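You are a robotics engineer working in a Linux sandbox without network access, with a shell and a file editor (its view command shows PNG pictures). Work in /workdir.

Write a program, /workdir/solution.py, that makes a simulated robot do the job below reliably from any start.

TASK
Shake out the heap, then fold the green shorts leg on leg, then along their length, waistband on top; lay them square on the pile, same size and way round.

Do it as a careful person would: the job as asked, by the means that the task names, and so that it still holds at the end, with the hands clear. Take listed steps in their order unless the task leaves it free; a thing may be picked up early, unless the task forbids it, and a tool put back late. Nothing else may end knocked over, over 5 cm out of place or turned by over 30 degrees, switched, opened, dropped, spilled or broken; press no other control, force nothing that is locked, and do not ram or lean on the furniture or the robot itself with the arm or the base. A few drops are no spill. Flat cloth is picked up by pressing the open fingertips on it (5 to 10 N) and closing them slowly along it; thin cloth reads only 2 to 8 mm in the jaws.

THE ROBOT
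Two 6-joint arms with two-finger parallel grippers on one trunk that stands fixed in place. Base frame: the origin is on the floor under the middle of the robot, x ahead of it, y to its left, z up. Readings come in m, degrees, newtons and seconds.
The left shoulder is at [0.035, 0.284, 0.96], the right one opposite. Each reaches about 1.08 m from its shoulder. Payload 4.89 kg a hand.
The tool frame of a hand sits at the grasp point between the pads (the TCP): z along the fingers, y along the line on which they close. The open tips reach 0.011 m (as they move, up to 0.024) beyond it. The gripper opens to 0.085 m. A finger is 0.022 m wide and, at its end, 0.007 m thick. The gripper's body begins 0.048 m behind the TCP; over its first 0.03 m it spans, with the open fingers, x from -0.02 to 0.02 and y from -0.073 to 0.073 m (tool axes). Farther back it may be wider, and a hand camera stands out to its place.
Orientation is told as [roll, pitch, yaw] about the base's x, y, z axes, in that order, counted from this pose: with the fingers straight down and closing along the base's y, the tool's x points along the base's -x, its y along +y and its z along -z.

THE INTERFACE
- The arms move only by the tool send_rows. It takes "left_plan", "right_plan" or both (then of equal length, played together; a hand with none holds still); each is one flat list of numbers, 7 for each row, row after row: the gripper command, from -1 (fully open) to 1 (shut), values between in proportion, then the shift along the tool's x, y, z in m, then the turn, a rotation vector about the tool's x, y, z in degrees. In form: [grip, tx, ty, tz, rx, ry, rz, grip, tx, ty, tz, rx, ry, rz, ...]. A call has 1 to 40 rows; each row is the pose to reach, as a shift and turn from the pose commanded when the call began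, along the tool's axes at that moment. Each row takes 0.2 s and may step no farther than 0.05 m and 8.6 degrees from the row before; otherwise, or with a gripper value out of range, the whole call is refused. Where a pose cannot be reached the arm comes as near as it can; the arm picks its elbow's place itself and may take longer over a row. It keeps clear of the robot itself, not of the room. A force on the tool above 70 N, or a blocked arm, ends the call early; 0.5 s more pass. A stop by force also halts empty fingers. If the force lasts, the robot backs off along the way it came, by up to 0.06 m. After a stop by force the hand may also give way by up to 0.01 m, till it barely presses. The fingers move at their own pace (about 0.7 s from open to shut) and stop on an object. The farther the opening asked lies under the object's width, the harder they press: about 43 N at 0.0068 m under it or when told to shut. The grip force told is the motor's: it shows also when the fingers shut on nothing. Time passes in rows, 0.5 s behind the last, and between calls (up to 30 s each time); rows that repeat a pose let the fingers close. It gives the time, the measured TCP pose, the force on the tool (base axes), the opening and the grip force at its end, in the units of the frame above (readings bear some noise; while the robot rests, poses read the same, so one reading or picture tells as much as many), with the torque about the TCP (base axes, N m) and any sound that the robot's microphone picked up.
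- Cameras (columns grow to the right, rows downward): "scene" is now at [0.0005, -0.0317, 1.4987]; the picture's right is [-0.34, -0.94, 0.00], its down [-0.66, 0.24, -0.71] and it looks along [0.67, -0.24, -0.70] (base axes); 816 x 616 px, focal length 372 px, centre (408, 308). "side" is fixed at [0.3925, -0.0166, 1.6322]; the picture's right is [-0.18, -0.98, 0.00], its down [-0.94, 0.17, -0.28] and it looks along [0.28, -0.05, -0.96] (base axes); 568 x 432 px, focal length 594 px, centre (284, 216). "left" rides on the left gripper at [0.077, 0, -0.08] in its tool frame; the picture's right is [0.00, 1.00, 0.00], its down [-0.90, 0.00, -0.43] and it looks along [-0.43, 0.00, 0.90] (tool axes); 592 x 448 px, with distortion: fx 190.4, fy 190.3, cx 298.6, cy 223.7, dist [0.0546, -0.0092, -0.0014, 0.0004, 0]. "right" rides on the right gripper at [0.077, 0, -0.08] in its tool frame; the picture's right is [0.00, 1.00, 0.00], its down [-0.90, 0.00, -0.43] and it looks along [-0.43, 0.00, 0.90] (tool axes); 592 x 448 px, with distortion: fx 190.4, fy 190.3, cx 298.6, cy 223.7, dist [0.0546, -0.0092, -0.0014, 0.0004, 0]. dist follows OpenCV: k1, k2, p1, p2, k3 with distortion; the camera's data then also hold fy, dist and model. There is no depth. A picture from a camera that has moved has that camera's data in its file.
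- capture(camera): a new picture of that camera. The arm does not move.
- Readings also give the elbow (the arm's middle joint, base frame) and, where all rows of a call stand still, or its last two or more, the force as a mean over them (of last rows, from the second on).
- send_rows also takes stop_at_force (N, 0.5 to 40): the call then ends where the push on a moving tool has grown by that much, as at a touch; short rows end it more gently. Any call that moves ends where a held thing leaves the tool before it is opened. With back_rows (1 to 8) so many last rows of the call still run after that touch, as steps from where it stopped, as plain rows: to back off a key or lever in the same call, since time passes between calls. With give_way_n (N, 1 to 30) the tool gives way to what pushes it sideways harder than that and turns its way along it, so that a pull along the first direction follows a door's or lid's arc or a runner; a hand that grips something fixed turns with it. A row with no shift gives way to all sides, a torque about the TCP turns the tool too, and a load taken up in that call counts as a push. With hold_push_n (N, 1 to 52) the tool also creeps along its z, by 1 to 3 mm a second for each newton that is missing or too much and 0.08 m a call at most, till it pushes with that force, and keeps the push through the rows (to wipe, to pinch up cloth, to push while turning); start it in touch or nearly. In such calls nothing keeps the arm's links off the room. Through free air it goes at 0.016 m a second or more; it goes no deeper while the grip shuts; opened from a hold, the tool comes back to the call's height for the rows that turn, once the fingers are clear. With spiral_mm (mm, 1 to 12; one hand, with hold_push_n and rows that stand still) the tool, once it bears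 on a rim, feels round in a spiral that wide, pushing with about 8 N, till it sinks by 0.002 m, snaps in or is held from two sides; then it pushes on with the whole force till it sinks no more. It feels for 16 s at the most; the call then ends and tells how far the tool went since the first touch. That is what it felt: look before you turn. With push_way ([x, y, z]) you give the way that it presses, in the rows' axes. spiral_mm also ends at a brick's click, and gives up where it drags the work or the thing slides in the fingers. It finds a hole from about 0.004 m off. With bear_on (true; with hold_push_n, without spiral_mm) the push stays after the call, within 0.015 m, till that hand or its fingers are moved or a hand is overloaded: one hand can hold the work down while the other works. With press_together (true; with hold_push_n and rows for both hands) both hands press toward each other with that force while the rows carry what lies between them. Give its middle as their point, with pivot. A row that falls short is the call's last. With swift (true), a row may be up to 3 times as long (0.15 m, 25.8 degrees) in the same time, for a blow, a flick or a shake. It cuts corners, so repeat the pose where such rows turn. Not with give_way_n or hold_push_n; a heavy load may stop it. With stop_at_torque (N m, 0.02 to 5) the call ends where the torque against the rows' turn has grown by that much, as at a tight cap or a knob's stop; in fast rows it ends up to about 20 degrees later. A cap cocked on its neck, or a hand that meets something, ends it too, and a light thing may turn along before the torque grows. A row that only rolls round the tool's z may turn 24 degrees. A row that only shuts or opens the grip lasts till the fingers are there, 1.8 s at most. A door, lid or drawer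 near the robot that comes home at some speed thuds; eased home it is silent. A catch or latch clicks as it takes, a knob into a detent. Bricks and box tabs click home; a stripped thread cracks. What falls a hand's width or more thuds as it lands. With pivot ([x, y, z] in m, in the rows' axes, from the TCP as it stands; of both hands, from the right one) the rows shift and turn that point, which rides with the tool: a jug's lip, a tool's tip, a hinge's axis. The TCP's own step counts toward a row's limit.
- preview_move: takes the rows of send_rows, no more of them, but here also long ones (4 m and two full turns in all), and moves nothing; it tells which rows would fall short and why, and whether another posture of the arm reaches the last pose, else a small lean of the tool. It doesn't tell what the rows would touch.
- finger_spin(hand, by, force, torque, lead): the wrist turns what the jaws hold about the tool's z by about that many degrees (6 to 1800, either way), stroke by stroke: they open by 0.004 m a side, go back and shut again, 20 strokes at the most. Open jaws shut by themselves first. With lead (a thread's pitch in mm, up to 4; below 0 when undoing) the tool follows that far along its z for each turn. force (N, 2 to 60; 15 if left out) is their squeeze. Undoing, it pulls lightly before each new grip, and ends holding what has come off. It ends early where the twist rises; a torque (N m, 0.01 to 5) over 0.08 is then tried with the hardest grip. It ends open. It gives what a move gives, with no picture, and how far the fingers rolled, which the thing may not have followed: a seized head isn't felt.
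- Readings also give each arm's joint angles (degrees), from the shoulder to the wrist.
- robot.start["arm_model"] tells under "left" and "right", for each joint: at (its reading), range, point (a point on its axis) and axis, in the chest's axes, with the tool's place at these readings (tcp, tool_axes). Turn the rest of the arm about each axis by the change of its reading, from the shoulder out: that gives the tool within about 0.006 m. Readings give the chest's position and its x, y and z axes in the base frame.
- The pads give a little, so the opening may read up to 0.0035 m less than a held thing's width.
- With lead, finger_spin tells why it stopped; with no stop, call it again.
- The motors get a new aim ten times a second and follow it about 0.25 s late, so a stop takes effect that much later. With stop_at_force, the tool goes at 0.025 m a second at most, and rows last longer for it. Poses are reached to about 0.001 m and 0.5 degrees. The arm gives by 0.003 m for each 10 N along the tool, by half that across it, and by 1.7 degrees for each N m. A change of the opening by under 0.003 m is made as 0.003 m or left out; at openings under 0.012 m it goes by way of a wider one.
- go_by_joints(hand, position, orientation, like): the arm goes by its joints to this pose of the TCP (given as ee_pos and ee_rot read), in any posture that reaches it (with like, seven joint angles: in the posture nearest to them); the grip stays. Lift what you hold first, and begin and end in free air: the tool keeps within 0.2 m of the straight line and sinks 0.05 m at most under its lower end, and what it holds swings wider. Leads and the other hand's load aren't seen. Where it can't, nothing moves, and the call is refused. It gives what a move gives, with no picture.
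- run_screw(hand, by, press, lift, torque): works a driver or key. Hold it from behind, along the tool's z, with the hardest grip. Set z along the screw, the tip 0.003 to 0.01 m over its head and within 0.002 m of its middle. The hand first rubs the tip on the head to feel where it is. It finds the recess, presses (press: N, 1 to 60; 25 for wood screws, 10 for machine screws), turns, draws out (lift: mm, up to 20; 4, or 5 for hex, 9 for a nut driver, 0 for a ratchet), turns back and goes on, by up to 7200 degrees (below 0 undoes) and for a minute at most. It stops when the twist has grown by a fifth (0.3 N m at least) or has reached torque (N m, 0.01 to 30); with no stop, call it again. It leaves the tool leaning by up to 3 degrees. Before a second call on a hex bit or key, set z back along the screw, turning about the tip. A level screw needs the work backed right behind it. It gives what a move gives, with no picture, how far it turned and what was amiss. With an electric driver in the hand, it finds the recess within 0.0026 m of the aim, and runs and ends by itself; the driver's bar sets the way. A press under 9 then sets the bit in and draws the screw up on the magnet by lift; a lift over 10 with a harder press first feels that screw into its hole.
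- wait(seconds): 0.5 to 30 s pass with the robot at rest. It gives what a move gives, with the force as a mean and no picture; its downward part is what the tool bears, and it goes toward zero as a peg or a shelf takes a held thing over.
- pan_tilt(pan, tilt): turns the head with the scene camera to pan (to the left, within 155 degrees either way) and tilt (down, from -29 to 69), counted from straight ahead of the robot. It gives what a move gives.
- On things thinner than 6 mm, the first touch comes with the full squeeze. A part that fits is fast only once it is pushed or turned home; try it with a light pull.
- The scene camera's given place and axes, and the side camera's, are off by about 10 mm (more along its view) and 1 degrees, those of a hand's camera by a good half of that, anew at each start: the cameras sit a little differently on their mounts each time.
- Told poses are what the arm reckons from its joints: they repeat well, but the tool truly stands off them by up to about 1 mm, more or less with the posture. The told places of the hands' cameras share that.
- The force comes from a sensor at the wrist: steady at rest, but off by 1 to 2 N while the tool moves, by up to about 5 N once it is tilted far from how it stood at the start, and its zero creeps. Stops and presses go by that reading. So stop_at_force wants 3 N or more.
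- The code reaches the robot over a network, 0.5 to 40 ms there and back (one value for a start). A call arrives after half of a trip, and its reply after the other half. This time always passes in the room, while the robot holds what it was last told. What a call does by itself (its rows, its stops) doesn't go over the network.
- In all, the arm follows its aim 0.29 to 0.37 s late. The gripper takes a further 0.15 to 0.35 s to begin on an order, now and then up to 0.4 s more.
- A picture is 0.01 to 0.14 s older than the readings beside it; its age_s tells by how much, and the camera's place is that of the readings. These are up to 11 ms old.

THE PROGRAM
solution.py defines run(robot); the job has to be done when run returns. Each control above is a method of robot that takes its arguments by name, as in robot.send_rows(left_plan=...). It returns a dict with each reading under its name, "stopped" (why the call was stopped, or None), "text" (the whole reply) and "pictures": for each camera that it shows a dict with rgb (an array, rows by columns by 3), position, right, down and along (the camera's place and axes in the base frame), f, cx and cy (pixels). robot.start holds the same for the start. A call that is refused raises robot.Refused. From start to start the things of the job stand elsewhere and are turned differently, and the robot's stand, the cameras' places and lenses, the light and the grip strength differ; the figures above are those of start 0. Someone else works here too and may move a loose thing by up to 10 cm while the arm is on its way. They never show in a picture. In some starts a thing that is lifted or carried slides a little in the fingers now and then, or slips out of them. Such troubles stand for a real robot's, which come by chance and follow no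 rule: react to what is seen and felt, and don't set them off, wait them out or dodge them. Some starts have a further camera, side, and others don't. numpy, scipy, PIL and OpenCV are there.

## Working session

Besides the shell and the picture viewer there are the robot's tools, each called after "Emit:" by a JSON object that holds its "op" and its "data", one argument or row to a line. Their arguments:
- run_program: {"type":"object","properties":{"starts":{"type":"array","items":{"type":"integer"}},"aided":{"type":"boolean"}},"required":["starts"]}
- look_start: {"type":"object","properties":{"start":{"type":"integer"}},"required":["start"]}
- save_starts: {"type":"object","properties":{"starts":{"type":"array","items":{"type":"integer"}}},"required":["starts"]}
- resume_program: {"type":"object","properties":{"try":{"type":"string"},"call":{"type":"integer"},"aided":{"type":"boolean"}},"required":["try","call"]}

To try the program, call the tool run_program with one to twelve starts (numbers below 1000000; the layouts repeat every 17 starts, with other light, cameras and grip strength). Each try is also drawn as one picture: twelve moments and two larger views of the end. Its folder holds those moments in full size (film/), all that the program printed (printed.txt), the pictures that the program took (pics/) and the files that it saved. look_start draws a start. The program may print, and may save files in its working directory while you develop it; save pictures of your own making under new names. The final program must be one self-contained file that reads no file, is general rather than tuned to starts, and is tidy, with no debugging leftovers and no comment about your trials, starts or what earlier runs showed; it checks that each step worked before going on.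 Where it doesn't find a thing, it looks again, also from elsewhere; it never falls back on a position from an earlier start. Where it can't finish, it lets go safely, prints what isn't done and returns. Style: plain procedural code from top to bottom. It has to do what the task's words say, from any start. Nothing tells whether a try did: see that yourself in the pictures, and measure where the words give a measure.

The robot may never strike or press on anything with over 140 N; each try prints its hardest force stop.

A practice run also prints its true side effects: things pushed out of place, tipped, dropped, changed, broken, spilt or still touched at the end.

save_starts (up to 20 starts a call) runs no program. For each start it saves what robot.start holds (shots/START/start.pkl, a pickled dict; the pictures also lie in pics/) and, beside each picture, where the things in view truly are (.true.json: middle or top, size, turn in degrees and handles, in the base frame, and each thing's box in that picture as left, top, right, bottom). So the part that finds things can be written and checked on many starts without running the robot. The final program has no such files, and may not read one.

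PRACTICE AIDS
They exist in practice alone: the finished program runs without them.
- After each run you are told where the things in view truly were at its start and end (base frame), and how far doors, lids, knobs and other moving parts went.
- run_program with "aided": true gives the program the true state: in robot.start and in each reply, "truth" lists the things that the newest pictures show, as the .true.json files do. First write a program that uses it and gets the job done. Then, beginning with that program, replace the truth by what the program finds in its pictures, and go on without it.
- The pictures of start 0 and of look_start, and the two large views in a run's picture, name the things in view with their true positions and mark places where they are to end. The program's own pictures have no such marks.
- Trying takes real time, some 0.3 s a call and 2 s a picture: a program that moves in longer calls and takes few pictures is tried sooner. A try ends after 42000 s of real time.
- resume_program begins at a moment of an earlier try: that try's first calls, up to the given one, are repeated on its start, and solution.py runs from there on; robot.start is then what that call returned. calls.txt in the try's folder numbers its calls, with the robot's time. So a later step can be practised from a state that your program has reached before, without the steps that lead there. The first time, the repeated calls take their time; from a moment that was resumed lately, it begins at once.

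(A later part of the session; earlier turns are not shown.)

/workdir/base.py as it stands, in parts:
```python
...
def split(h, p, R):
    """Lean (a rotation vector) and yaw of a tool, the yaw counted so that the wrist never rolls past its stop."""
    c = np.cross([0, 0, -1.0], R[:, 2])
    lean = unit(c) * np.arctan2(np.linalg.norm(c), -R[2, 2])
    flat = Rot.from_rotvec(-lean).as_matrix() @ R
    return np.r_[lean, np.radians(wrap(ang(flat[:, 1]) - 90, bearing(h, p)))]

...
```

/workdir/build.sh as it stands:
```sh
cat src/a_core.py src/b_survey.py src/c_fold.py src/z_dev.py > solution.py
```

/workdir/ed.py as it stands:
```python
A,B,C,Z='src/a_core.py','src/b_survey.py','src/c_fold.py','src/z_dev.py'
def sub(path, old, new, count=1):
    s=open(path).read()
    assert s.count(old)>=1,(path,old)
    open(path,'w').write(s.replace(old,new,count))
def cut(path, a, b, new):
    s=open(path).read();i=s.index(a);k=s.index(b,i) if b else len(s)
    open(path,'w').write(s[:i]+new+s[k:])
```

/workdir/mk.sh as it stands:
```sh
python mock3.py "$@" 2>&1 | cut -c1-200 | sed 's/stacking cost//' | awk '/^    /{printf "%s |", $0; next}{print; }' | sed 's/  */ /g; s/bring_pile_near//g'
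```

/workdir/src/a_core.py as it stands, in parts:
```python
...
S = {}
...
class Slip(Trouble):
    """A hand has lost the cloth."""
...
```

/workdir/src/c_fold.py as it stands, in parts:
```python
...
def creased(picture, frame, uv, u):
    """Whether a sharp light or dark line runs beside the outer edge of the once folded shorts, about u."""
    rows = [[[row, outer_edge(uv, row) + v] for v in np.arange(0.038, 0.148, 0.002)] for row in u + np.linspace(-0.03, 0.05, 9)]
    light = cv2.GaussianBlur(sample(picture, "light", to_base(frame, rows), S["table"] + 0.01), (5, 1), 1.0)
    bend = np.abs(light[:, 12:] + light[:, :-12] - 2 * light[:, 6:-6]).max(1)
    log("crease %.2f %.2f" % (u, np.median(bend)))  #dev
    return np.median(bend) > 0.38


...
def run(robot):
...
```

```bash
cd /workdir && python - <<'E'
from ed import *
sub(C, "return np.median(bend) > 0.38", "return np.median(bend) > 0.33")
E
sh build.sh && cat mock3.py | head -150 && time sh mk.sh 0,2,4,10,11,13,14,15,16 x
```

```text
"""Kinematic stand-in with drawn pictures: checks crashes, row limits, reach, arm gap."""
import sys,copy,pickle,glob,importlib,io,os,collections
import numpy as np,cv2
from scipy.spatial.transform import Rotation as Rot
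sys.path.insert(0,'/workdir')
import solution as so
from solution import S,to_base,way
RUN={0:'006_start0',1:'006_start1',2:'006_start2',3:'006_start3',4:'006_start4',5:'006_start5',6:'006_start6',7:'006_start7',8:'006_start8',9:'006_start9',10:'007_start27',11:'006_start11',12:'007_start29',13:'007_start30',14:'007_start31',15:'006_start15',16:'007_start33'}
FLAT=np.array([[0,.195],[0,-.195],[.275,-.277],[.46,-.29],[.475,-.02],[.27,0],[.475,.02],[.46,.29],[.275,.277]])*[-1,1]
HEAP=np.array([[-.13,0],[-.02,-.13],[.11,-.08],[.06,.12],[-.05,.07]])
u,v=np.meshgrid(np.arange(592),np.arange(448))
RAYS=cv2.undistortPoints(np.stack([u,v],-1).reshape(-1,1,2).astype(np.float32),np.array([[190.4,0,298.6],[0,190.3,223.7],[0,0,1]]),np.array([0.0546,-0.0092,-0.0014,0.0004,0])).reshape(448,592,2)
np.set_printoptions(precision=2,suppress=True)
class Mock:
    class Refused(Exception): pass
    def __init__(s,i):
        s.start=pickle.load(open(f'/workdir/shots/{i}/start.pkl','rb'))
        s.r=copy.deepcopy(s.start); s.r['pictures']={};s.calls=0;s.stage='survey';s.bad=collections.defaultdict(float)
        s.real=[pickle.load(open(glob.glob(f'/workdir/runs/{RUN[i]}/snap_0%d_*'%k)[0],'rb')) for k in (1,2,3)]
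        s.lean=collections.defaultdict(float);s.shape=None;s.seam=None
    def send_rows(s,left_plan=None,right_plan=None,swift=False,**kw):
        s.calls+=1;s.r['stopped']=None
        for h,pl in (('left',left_plan),('right',right_plan)):
            if pl is None: continue
            a=np.reshape(pl,(-1,7));assert 1<=len(a)<=40
            p0=np.array(s.r[h+'_ee_pos']);R0=Rot.from_euler('xyz',s.r[h+'_ee_rot'],degrees=True).as_matrix()@so.DOWN;lp,lR=p0,R0
            for row in a:
                assert -1<=row[0]<=1
                p=p0+R0@row[1:4];R=R0@Rot.from_rotvec(row[4:],degrees=True).as_matrix();k=3 if swift else 1
                assert np.linalg.norm(p-lp)<=0.05*k and np.degrees(Rot.from_matrix(lR.T@R).magnitude())<=8.6*k,(s.stage,np.linalg.norm(p-lp))
                lp,lR=p,R
                if 'stop_at_force' in kw and p[2]<.752: p[2]=.751;s.r['stopped']='force'
                s.r[h+'_ee_pos']=list(p.round(4));s.r[h+'_ee_rot']=list(Rot.from_matrix(R@so.DOWN).as_euler('xyz',degrees=True).round(1))
                old=S['reading'];S['reading']=s.r;ps=so.pose_of(h);room=so.posture(h,ps)[0];S['reading']=old
                if room<-.004 and room<s.bad.get((s.stage,h),(0,))[0]: s.bad[s.stage,h]=(round(float(room),3),ps.round(2).tolist())
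                if s.r['stopped']: break
            s.r[h+'_gripper_width']=max((1-row[0])/2*0.085,0.004)
            s.lean[s.stage,h]=max(s.lean[s.stage,h],np.hypot(*ps[4:]))
        s.r['time']+=len(a)*0.2+0.5
        return copy.deepcopy(s.r)
    def pan_tilt(s,pan,tilt): return copy.deepcopy(s.r)
    def capture(s,camera):
        if s.real: return {'pictures':{camera:s.real.pop(0)}}
        if camera=='scene':
            p=dict(s.start['pictures']['left']);p.update(position=np.array([0,0,1.5]),right=np.array([0,-1.,0]),down=np.array([-.707,0,-.707]),along=np.array([.707,0,-.707]))
        else:
            R=Rot.from_euler('xyz',s.r[camera+'_ee_rot'],degrees=True).as_matrix()@so.DOWN
            p=dict(s.start['pictures'][camera]);p.update(position=np.array(s.r[camera+'_ee_pos'])+R@[.077,0,-.08],right=R@[0,1,0],down=R@[-.9026,0,-.4305],along=R@[-.4305,0,.9026])
        d=p['along']+RAYS[...,:1]*p['right']+RAYS[...,1:]*p['down'];d[...,2]=np.minimum(d[...,2],-1e-3)
        im=np.zeros((448,592,3),np.float32)+[200,170,118]
        for poly,z,seam in ((s.shape,.746,s.seam),(to_base(s.pile,so.PACK),.78,None)):
            if poly is None: continue
            xy=p['position'][:2]+d[...,:2]*((z-p['position'][2])/d[...,2:])
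            m=np.zeros((2000,2000),np.float32);px=lambda q:((q+[0,1])*1000).round().astype(np.int32)
            cv2.fillPoly(m,[px(poly)],1);k=np.ones_like(m)
            if seam is not None: cv2.line(k,*map(tuple,px(seam).tolist()),.85,3)
            q=((xy+[0,1])*1000).astype(np.float32)
            a=cv2.remap(m,q[...,0],q[...,1],1)[...,None];im=im*(1-a)+a*np.array([70,115,80])*cv2.remap(k,q[...,0],q[...,1],1)[...,None]
        p['rgb']=im.astype(np.uint8)
        return {'pictures':{camera:p}}
COL={'spread':(200,200,200),'lay_flat':(0,160,0),'fold_leg_on_leg':(255,0,0)};IMS=[]
HALF=FLAT[[1,2,3,4,5]];HALF=np.vstack([HALF,[0,0]])
def trial(i,variant,seed=0,verbose=False):
    importlib.reload(so);global S;S=so.S
    m=Mock(i);rng=np.random.default_rng(seed+100*i);last={'n':0};times=collections.Counter();shapes=[];piles=[];gaps=collections.defaultdict(lambda:1)
    def log(t):
        if verbose or t.startswith(('trouble','gaps','short','stacking')): print("   ",m.stage," ".join(t.split())[:330])
        if t.startswith('pushed'):
            m.pile=m.pile+np.r_[np.array(t[8:-1].split(),float),0];piles.append(m.pile.copy())
    so.log=log;so.keep=lambda *a:None;so.dev_begin=lambda:S.update(abort=0,variant=variant,test=False);so.dev_waist=lambda e,r:e;so.dev_corners=lambda c:0
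    so.hanging=lambda f,t:(np.array([rng.choice([-.08,.08])]),np.array([0.6 if m.stage=="take_lowest_point" else rng.choice([.28,.45,.6])]))
    ft=so.find_things
    def find_things(*a):
        m.pile,heap=ft(*a);m.shape=heap+HEAP;return m.pile.copy(),heap
    so.find_things=find_things
    bp=so.best_place
    def best_place(*a):
        f,c=bp(*a)
        if m.stage=='take_lowest_point': m.shape=to_base(f,[[-.03,0],[.1,-.07],[.25,-.05],[.25,.05],[.1,.07]]);m.seam=None
        return f,c
    so.best_place=best_place
    rt=so.route
    def route(*a):
        rows=rt(*a)
        if rows: gaps[m.stage]=min(gaps[m.stage],*[so.arm_gap(r) for r in rows])
        return rows
    so.route=route
    def wrap(name,after,before=None):
        fn=getattr(so,name)
        def w(*a):
            if before: before()
            old=m.stage;m.stage=name;t=m.r['time'];r=fn(*a);m.stage=old;times[name]+=round(m.r['time']-t)
            after(r)
            if name in COL: shapes.append((COL[name],m.shape))
            return r
        setattr(so,name,w)
    def spread():
        last['n']+=1;f=S['flat']
        if last['n']<3:
            side=rng.choice([-1,1]);m.shape=to_base(f,[[-.02,side*.1],[-.2,side*.24],[-.4,side*.2],[-.4,-side*.2],[-.25,-side*.15]]);m.seam=None;return
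        f=np.r_[to_base(f,[rng.uniform(-.08,-.01),rng.uniform(-.03,.03)]),f[2]+rng.uniform(-12,12)]
        m.shape=to_base(f,[[0,.19],[0,-.19],[-.25,-.23],[-.33,0],[-.25,.23]]);m.seam=to_base(f,[[-.034,.2],[-.034,-.2]])
    def flat(_,k=.29): f=S['flat'];m.shape=to_base(f,np.c_[FLAT[:,0],np.clip(FLAT[:,1],-k,k)]);m.seam=to_base(f,[[-.034,.2],[-.034,-.2]])
    def half(_): m.shape=to_base(S['flat'],HALF);m.seam=None
    def gone(_): m.shape=None
    def none(r): pass
    for n,a in (('survey',none),('open_up',none),('take_lowest_point',none),('lay_flat',lambda _:flat(_,.22)),('smooth_half',none),('stroke_outward',lambda _:None if m.stage=='smooth_half' else flat(_)),('fold_leg_on_leg',half),('slide_pile',none),('bring_pile_near',none),('fold_onto_pile',gone)): wrap(n,a)
    wrap('spread',none,spread)
    m.stage='look'
    inj=os.environ.get('INJ')
    if inj:
        name,k=inj.split(':');fn0=getattr(so,name);cnt=[0]
        so.dev_begin=lambda:S.update(abort=1e9,variant=variant,test=False)
        def bad(*a,**kw):
            r=fn0(*a,**kw);cnt[0]+=1
            if cnt[0]==int(k): raise so.Trouble('injected')
            return r
        setattr(so,name,bad)
        def down(_): m.shape=S['shorts']+HEAP;m.seam=None;last['n']=0
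        wrap('let_go',down)
    so.run(m)
    print(i,'t',round(m.r['time']),'calls',m.calls,list(times.values()),'flat',S['flat'].round(2),'aside %.2f'%np.linalg.norm(S['aside']),'offset',S['offset'].round(2),'gaps',{k[:8]:round(float(g),2) for k,g in gaps.items() if g<.05})
    for k,b in m.bad.items():
        if b[0]<-.015: print('      ',k,b)
    im=np.full((270,340,3),255,np.uint8);px=lambda q:np.c_[(1.1-q[:,1])*200,(1.35-q[:,0])*200].astype(np.int32)
    for n,o in S['edges']: cv2.polylines(im,[px(np.array([n*o+2*n[::-1]*[1,-1],n*o-2*n[::-1]*[1,-1]]))],False,(0,0,255))
    cv2.fillPoly(im,[px(to_base(S['pile'],so.PACK))],(0,100,0))
    for p in piles[:-1]: cv2.polylines(im,[px(to_base(p,so.MIDDLE+so.BOARD*[[1,1],[1,-1],[-1,-1],[-1,1]]))],True,(0,200,255))
    for c,q in shapes: cv2.polylines(im,[px(q)],True,c)
    for h in so.HANDS: cv2.circle(im,tuple(px(so.BASE[h][None])[0].tolist()),200,(150,200,200))
    cv2.putText(im,str(i),(5,15),0,.5,(0,0,0));IMS.append(im)
if __name__=='__main__':
    for i in map(int,sys.argv[1].split(',')):
        for vv in sys.argv[2].split(','): trial(i,getattr(so,vv,vv),int(sys.argv[3]) if len(sys.argv)>3 else 0,len(sys.argv)>4)
    from mont import mont
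    mont(IMS,5,1,'tmp/a.png')
 look 0.46 [-0. -0.16] |  0.46 [-0. -0.16] |  0.08 [0. 0.] |0 t 239 calls 113 [16, 14, 45, 32, 87, 24, 15, 12, 12, 14, 20] flat [0.92 0.09 5. ] aside 0.00 offset [ 0. -0.] gaps {'spread': 0.05, 'open_up': 0.02}
 look 0.04 [0. 0.] |  0.43 [ 0. -0.22] |  0.02 [0. 0.] |2 t 242 calls 113 [16, 15, 45, 33, 89, 24, 15, 13, 12, 15, 19] flat [ 0.96 0.06 -5. ] aside 0.20 offset [ 0. -0.02] gaps {}
 look 0.55 [0.16 0. ] |  0.55 [0.16 0. ] |  0.12 [0. 0.] |4 t 244 calls 113 [16, 18, 45, 33, 90, 23, 15, 12, 11, 13, 21] flat [ 0.85 0.09 15. ] aside 0.00 offset [ 0. -0.] gaps {'fold_ont': 0.03}
 look 0.46 [ 0. -0.16] |  0.46 [ 0. -0.16] |  0.08 [0. 0.] |10 t 240 calls 113 [17, 15, 45, 32, 89, 23, 15, 12, 11, 14, 19] flat [ 0.77 -0.06 25. ] aside 0.00 offset [-0. 0.] gaps {}
 ('look', 'right') (-0.02, [0.34, -0.24, 1.0, 87.46, 11.36, 7.15]) | look 0.54 [0.16 0. ] |  0.54 [ 0.16 -0. ] |  0.12 [0. 0.] |11 t 242 calls 113 [16, 18, 45, 34, 88, 23, 15, 12, 12, 13, 21] flat [ 0.87 0.13 20. ] aside 0.00 offset [ 0. -0.] gaps {'fold_ont': 0.02}
 look 1.13 [ 0.18 -0.2 ] |  0.97 [ 0.18 -0.32] |  0.75 [ 0.04 -0. ] |  0.46 [0. 0.] |13 t 276 calls 131 [16, 39, 45, 32, 89, 24, 15, 13, 12, 25, 19] flat [0.85 0.27 0. ] aside 0.10 offset [0. 0.] gaps {'fold_leg': 0.02, 'fold_ont': 0.04}
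 look 0.67 [-0.12 -0.1 ] |  0.75 [-0.12 -0.26] |  0.22 [0. 0.] |14 t 262 calls 125 [16, 33, 45, 33, 90, 23, 15, 13, 12, 16, 19] flat [ 1. 0.12 -5. ] aside 0.15 offset [ 0. -0.] gaps {'fold_leg': 0.05}
 look 0.56 [-0.06 -0.12] |  0.63 [-0.06 -0.34] |  0.12 [0. 0.] |15 t 254 calls 119 [15, 26, 45, 33, 89, 23, 15, 12, 12, 17, 20] flat [0.9 0.2 5. ] aside 0.20 offset [-0. -0.] gaps {'fold_leg': 0.03}
 look 0.48 [-0. -0.16] |  0.53 [-0. -0.26] |  0.09 [0. 0.] |16 t 251 calls 119 [15, 24, 45, 34, 89, 23, 15, 13, 12, 15, 19] flat [ 1. 0.12 -5. ] aside 0.10 offset [-0. -0.] gaps {'fold_leg': 0.04}
real	1m58.297s
user	1m53.672s
sys	0m7.210s
```

```bash
cd /workdir && python - <<'E'
s=open('mock3.py').read()
if 'SLIP' not in s:
    s=s.replace("    so.run(m)\n","""    sl=os.environ.get('SLIP')
    if sl:
        sname,sk,sh=sl.split(':');sf=getattr(so,sname);sc=[0]
        def sbad(*a,**kw):
            r=sf(*a,**kw);sc[0]+=1
            if sc[0]==int(sk):
                S['holding'].discard(sh);last['n']=0;print('    SLIP in',m.stage);raise so.Slip('injected')
            return r
        setattr(so,sname,sbad)
    so.run(m)
""")
    open('mock3.py','w').write(s)
E
(SLIP=stretch:4:left sh mk.sh 0,4,13,14 x > tmp/o1.txt &  SLIP=stretch:4:right sh mk.sh 2,10,11,16 x > tmp/o2.txt; wait); cat tmp/o1.txt tmp/o2.txt
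```

```text
 look 0.46 [-0. -0.16] | SLIP in lay_flat |  0.46 [-0. -0.16] |  0.08 [0. 0.] |0 t 338 calls 162 [16, 14, 75, 64, 173, 23, 15, 12, 12, 14, 20] flat [0.92 0.09 5. ] aside 0.00 offset [ 0. -0.] gaps {'spread': 0.05, 'open_up': 0.02}
 look 0.55 [0.16 0. ] | SLIP in lay_flat |  0.55 [0.16 0. ] |  0.12 [0. 0.] |4 t 345 calls 162 [16, 18, 75, 65, 178, 23, 15, 12, 11, 13, 21] flat [ 0.85 0.09 15. ] aside 0.00 offset [ 0. -0.] gaps {'fold_ont': 0.03}
 look 1.13 [ 0.18 -0.2 ] | SLIP in lay_flat |  0.97 [ 0.18 -0.32] |  0.75 [ 0.04 -0. ] |  0.46 [0. 0.] |13 t 378 calls 180 [16, 39, 77, 64, 179, 22, 15, 13, 12, 25, 19] flat [0.85 0.27 0. ] aside 0.10 offset [0. 0.] gaps {'fold_leg': 0.02, 'fold_ont': 0.04}
 look 0.67 [-0.12 -0.1 ] | SLIP in lay_flat |  0.75 [-0.12 -0.26] |  0.22 [0. 0.] |14 t 366 calls 174 [16, 33, 77, 68, 181, 23, 15, 13, 12, 16, 19] flat [ 1. 0.12 -5. ] aside 0.15 offset [ 0. -0.] gaps {'fold_leg': 0.05}
 look 0.04 [0. 0.] | SLIP in lay_flat |  0.43 [ 0. -0.22] |  0.02 [0. 0.] |2 t 344 calls 162 [16, 15, 75, 66, 178, 23, 15, 13, 12, 15, 19] flat [ 0.96 0.06 -5. ] aside 0.20 offset [ 0. -0.02] gaps {}
 look 0.46 [ 0. -0.16] | SLIP in lay_flat |  0.46 [ 0. -0.16] |  0.08 [0. 0.] |10 t 340 calls 162 [17, 15, 75, 64, 176, 23, 15, 12, 11, 14, 19] flat [ 0.77 -0.06 25. ] aside 0.00 offset [-0. 0.] gaps {}
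 ('lay_flat', 'right') (-0.02, [0.34, -0.24, 1.0, 87.46, 11.36, 7.15]) | look 0.54 [0.16 0. ] | SLIP in lay_flat |  0.54 [ 0.16 -0. ] |  0.12 [0. 0.] |11 t 344 calls 162 [16, 18, 75, 69, 177, 23, 15, 12, 12, 12, 21] flat [ 0.87 0.13 20. ] aside 0.00 offset [ 0. -0.] gaps {'fold_ont': 0.02}
 look 0.48 [-0. -0.16] | SLIP in lay_flat |  0.53 [-0. -0.26] |  0.09 [0. 0.] |16 t 354 calls 168 [15, 24, 76, 68, 180, 23, 15, 13, 12, 15, 19] flat [ 1. 0.12 -5. ] aside 0.10 offset [-0. -0.] gaps {'fold_leg': 0.04}
```

Emit:
{"op": "run_program", "data": {
  "starts": [119,121,123,124,126,129,130,131,132,133,134,135],
  "aided": true
}}

```text
start 119: the program ran to its end; ended at 259 s after 119 calls; force stops 0; side effects: none; picture: runs/022_start119/film.png
truly, at the start (base frame, m): green hiking shorts middle [0.713, -0.07, 0.773], its own corners (two of the hem, then the upper outer ends) [[0.668, -0.052, 0.741], [0.653, -0.168, 0.741], [0.758, -0.201, 0.745], [0.809, -0.059, 0.743]], the middle of its top edge [0.721, -0.149, 0.741], 19% lying open
truly, at the end (base frame, m): green hiking shorts middle [0.619, 0.585, 0.793], its own corners (two of the hem, then the upper outer ends) [[0.665, 0.457, 0.783], [0.718, 0.438, 0.786], [0.755, 0.534, 0.791], [0.739, 0.577, 0.812]], the middle of its top edge [0.764, 0.711, 0.784], 29% lying open; folded green shorts middle [0.632, 0.563, 0.773], turned -88.0 degrees; folded green shorts middle [0.624, 0.562, 0.757], turned -90.0 degrees; pile board middle [0.635, 0.568, 0.744], turned -89.0 degrees

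start 121: the program ran to its end; ended at 433 s after 178 calls; force stops 0; side effects: shorts board was pushed out of place; hire shorts is still touched; picture: runs/022_start121/film.png
truly, at the start (base frame, m): green hiking shorts middle [0.792, -0.047, 0.773], its own corners (two of the hem, then the upper outer ends) [[0.751, -0.02, 0.741], [0.713, -0.131, 0.741], [0.809, -0.185, 0.745], [0.888, -0.056, 0.743]], the middle of its top edge [0.783, -0.126, 0.741], 19% lying open
truly, at the end (base frame, m): green hiking shorts middle [0.723, 0.076, 1.196], its own corners (two of the hem, then the upper outer ends) [[0.768, 0.095, 0.971], [0.739, -0.227, 1.15], [0.7, 0.195, 1.069], [0.733, 0.338, 1.341]], the middle of its top edge [0.724, 0.273, 1.244], 18% lying open
cap

start 123: the program ran to its end; ended at 283 s after 119 calls; force stops 0; side effects: none; picture: runs/022_start123/film.png
truly, at the start (base frame, m): green hiking shorts middle [0.499, -0.086, 0.773], its own corners (two of the hem, then the upper outer ends) [[0.451, -0.086, 0.741], [0.48, -0.2, 0.741], [0.589, -0.192, 0.745], [0.585, -0.041, 0.743]], the middle of its top edge [0.536, -0.157, 0.741], 19% lying open
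truly, at the end (base frame, m): green hiking shorts middle [0.493, 0.545, 0.792], its own corners (two of the hem, then the upper outer ends) [[0.499, 0.41, 0.787], [0.52, 0.379, 0.789], [0.626, 0.463, 0.775], [0.6, 0.474, 0.828]], the middle of its top edge [0.674, 0.628, 0.8], 30% lying open; folded green shorts middle [0.499, 0.524, 0.773], turned -106.0 degrees; folded green shorts middle [0.5, 0.536, 0.757], turned -109.0 degrees; pile board middle [0.504, 0.528, 0.744], turned -108.0 degrees

start 124: the program ran to its end; ended at 443 s after 189 calls; force stops 0; side effects: shorts board was pushed out of place; hire shorts is still touched; picture: runs/022_start124/film.png
truly, at the start (base frame, m): green hiking shorts middle [0.671, -0.013, 0.773], its own corners (two of the hem, then the upper outer ends) [[0.623, -0.005, 0.741], [0.632, -0.122, 0.741], [0.741, -0.133, 0.745], [0.763, 0.016, 0.743]], the middle of its top edge [0.694, -0.089, 0.741], 19% lying open; folded green shorts middle [0.648, 0.513, 0.773], turned -87.0 degrees; folded green shorts middle [0.64, 0.512, 0.757], turned -89.0 degrees; pile board middle [0.651, 0.518, 0.744], turned -88.0 degrees
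truly, at the end (base frame, m): green hiking shorts middle [0.712, 0.189, 1.202], its own corners (two of the hem, then the upper outer ends) [[0.719, -0.168, 1.333], [0.749, 0.316, 0.91], [0.721, 0.453, 1.35], [0.681, 0.221, 1.105]], the middle of its top edge [0.716, 0.341, 1.225], 21% lying open
cap

start 126: the program ran to its end; ended at 405 s after 174 calls; force stops 0; side effects: none; picture: runs/022_start126/film.png
truly, at the start (base frame, m): green hiking shorts middle [0.694, 0.039, 0.773], its own corners (two of the hem, then the upper outer ends) [[0.646, 0.038, 0.741], [0.679, -0.075, 0.741], [0.788, -0.062, 0.745], [0.778, 0.088, 0.743]], the middle of its top edge [0.733, -0.03, 0.741], 19% lying open; folded green shorts middle [0.672, 0.459, 0.773], turned -71.0 degrees
truly, at the end (base frame, m): green hiking shorts middle [0.653, 0.472, 0.792], its own corners (two of the hem, then the upper outer ends) [[0.79, 0.362, 0.785], [0.736, 0.368, 0.782], [0.776, 0.48, 0.821], [0.793, 0.461, 0.783]], the middle of its top edge [0.764, 0.63, 0.795], 29% lying open; folded green shorts middle [0.671, 0.457, 0.773], turned -71.0 degrees; folded green shorts middle [0.66, 0.466, 0.757], turned -74.0 degrees; pile board middle [0.673, 0.463, 0.744], turned -73.0 degrees

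start 129: the program ran to its end; ended at 306 s after 133 calls; force stops 0; side effects: none; picture: runs/022_start129/film.png
truly, at the start (base frame, m): green hiking shorts middle [0.449, -0.303, 0.773], its own corners (two of the hem, then the upper outer ends) [[0.41, -0.275, 0.741], [0.367, -0.385, 0.741], [0.461, -0.442, 0.745], [0.545, -0.316, 0.743]], the middle of its top edge [0.438, -0.382, 0.741], 19% lying open; folded green shorts middle [0.414, 0.241, 0.773], turned -78.0 degrees; folded green shorts middle [0.409, 0.246, 0.757], turned -81.0 degrees; pile board middle [0.416, 0.247, 0.744], turned -79.0 degrees
truly, at the end (base frame, m): green hiking shorts middle [0.392, 0.261, 0.791], its own corners (two of the hem, then the upper outer ends) [[0.506, 0.135, 0.8], [0.46, 0.162, 0.782], [0.505, 0.248, 0.839], [0.538, 0.263, 0.784]], the middle of its top edge [0.517, 0.39, 0.804], 29% lying open; folded green shorts middle [0.414, 0.244, 0.773], turned -77.0 degrees; folded green shorts middle [0.409, 0.249, 0.757], turned -80.0 degrees; pile board middle [0.417, 0.25, 0.744], turned -79.0 degrees

start 130: the program ran to its end; ended at 260 s after 116 calls; force stops 0; side effects: none; picture: runs/022_start130/film.png
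truly, at the start (base frame, m): green hiking shorts middle [0.51, -0.073, 0.773], its own corners (two of the hem, then the upper outer ends) [[0.462, -0.079, 0.741], [0.507, -0.188, 0.741], [0.615, -0.164, 0.745], [0.589, -0.016, 0.743]], the middle of its top edge [0.556, -0.138, 0.741], 19% lying open; folded green shorts middle [0.52, 0.492, 0.773], turned -106.0 degrees; pile board middle [0.525, 0.496, 0.744], turned -107.0 degrees; folded green shorts middle [0.521, 0.503, 0.757], turned -108.0 degrees
truly, at the end (base frame, m): green hiking shorts middle [0.496, 0.521, 0.794], its own corners (two of the hem, then the upper outer ends) [[0.537, 0.409, 0.795], [0.542, 0.376, 0.79], [0.622, 0.433, 0.786], [0.594, 0.452, 0.811]], the middle of its top edge [0.665, 0.599, 0.806], 28% lying open; folded green shorts middle [0.509, 0.499, 0.773], turned -107.0 degrees; folded green shorts middle [0.511, 0.511, 0.757], turned -109.0 degrees; pile board middle [0.514, 0.503, 0.744], turned -108.0 degrees

start 131: the program ran to its end; ended at 468 s after 207 calls; force stops 0; side effects: none; picture: runs/022_start131/film.png
truly, at the start (base frame, m): green hiking shorts middle [0.569, -0.062, 0.773], its own corners (two of the hem, then the upper outer ends) [[0.544, -0.021, 0.741], [0.462, -0.105, 0.741], [0.526, -0.194, 0.745], [0.652, -0.111, 0.743]], the middle of its top edge [0.528, -0.13, 0.741], 18% lying open
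truly, at the end (base frame, m): green hiking shorts middle [0.949, 0.339, 0.792], its own corners (two of the hem, then the upper outer ends) [[0.953, 0.229, 0.782], [0.921, 0.178, 0.791], [1.049, 0.231, 0.783], [1.04, 0.262, 0.813]], the middle of its top edge [1.129, 0.387, 0.794], 30% lying open; folded green shorts middle [0.96, 0.326, 0.773], turned -117.0 degrees; folded green shorts middle [0.958, 0.34, 0.757], turned -120.0 degrees; pile board middle [0.966, 0.329, 0.744], turned -119.0 degrees
Not done: the shorts stick out over the pile

start 132: the program ran to its end; ended at 340 s after 147 calls; force stops 0; side effects: none; picture: runs/022_start132/film.png
truly, at the start (base frame, m): green hiking shorts middle [0.573, 0.204, 0.773], its own corners (two of the hem, then the upper outer ends) [[0.525, 0.194, 0.741], [0.578, 0.089, 0.741], [0.684, 0.121, 0.745], [0.646, 0.267, 0.743]], the middle of its top edge [0.624, 0.143, 0.741], 19% lying open; folded green shorts middle [0.489, 0.74, 0.773], turned -98.0 degrees; folded green shorts middle [0.483, 0.748, 0.757], turned -101.0 degrees; pile board middle [0.493, 0.744, 0.744], turned -99.0 degrees
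truly, at the end (base frame, m): green hiking shorts middle [0.461, 0.759, 0.793], its own corners (two of the hem, then the upper outer ends) [[0.481, 0.619, 0.783], [0.545, 0.608, 0.783], [0.589, 0.688, 0.783], [0.588, 0.736, 0.82]], the middle of its top edge [0.624, 0.861, 0.802], 30% lying open; folded green shorts middle [0.476, 0.743, 0.773], turned -96.0 degrees; folded green shorts middle [0.469, 0.75, 0.757], turned -99.0 degrees; pile board middle [0.481, 0.748, 0.744], turned -98.0 degrees

start 133: the program ran to its end; ended at 555 s after 244 calls; force stops 0; side effects: none; picture: runs/022_start133/film.png
truly, at the start (base frame, m): green hiking shorts middle [0.802, 0.126, 0.773], its own corners (two of the hem, then the upper outer ends) [[0.757, 0.144, 0.741], [0.743, 0.027, 0.741], [0.849, -0.004, 0.745], [0.898, 0.138, 0.743]], the middle of its top edge [0.811, 0.047, 0.741], 19% lying open; folded green shorts middle [0.793, 0.517, 0.773], turned -81.0 degrees; folded green shorts middle [0.787, 0.52, 0.757], turned -84.0 degrees; pile board middle [0.796, 0.523, 0.744], turned -82.0 degrees
truly, at the end (base frame, m): green hiking shorts middle [0.777, 0.537, 0.794], its own corners (two of the hem, then the upper outer ends) [[0.865, 0.445, 0.797], [0.861, 0.394, 0.793], [0.922, 0.529, 0.782], [0.879, 0.496, 0.812]], the middle of its top edge [0.905, 0.651, 0.808], 28% lying open; folded green shorts middle [0.794, 0.521, 0.773], turned -85.0 degrees; folded green shorts middle [0.787, 0.522, 0.757], turned -88.0 degrees; pile board middle [0.798, 0.527, 0.744], turned -87.0 degrees

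start 134: the program ran to its end; ended at 313 s after 140 calls; force stops 0; side effects: none; picture: runs/022_start134/film.png
truly, at the start (base frame, m): green hiking shorts middle [0.523, 0.044, 0.773], its own corners (two of the hem, then the upper outer ends) [[0.475, 0.044, 0.741], [0.503, -0.07, 0.741], [0.613, -0.063, 0.745], [0.609, 0.088, 0.743]], the middle of its top edge [0.559, -0.028, 0.741], 19% lying open; folded green shorts middle [0.542, 0.548, 0.773], turned -65.0 degrees; folded green shorts middle [0.525, 0.561, 0.757], turned -67.0 degrees; pile board middle [0.544, 0.554, 0.744], turned -66.0 degrees
truly, at the end (base frame, m): green hiking shorts middle [0.516, 0.56, 0.794], its own corners (two of the hem, then the upper outer ends) [[0.593, 0.455, 0.782], [0.633, 0.46, 0.79], [0.682, 0.569, 0.784], [0.645, 0.593, 0.82]], the middle of its top edge [0.603, 0.738, 0.788], 30% lying open; folded green shorts middle [0.535, 0.547, 0.773], turned -67.0 degrees; folded green shorts middle [0.52, 0.558, 0.757], turned -69.0 degrees; pile board middle [0.537, 0.553, 0.744], turned -68.0 degrees

start 135: the program ran to its end; ended at 403 s after 173 calls; force stops 0; side effects: none; picture: runs/022_start135/film.png
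truly, at the start (base frame, m): green hiking shorts middle [0.781, 0.09, 0.773], its own corners (two of the hem, then the upper outer ends) [[0.741, 0.118, 0.741], [0.699, 0.008, 0.741], [0.793, -0.049, 0.745], [0.877, 0.077, 0.743]], the middle of its top edge [0.77, 0.011, 0.741], 19% lying open
truly, at the end (base frame, m): green hiking shorts middle [0.745, 0.545, 0.791], its own corners (two of the hem, then the upper outer ends) [[0.77, 0.392, 0.785], [0.816, 0.377, 0.787], [0.886, 0.491, 0.783], [0.854, 0.489, 0.812]], the middle of its top edge [0.905, 0.647, 0.805], 31% lying open; folded green shorts middle [0.756, 0.522, 0.773], turned -99.0 degrees; folded green shorts middle [0.751, 0.53, 0.757], turned -102.0 degrees; pile board middle [0.761, 0.526, 0.744], turned -100.0 degrees
```

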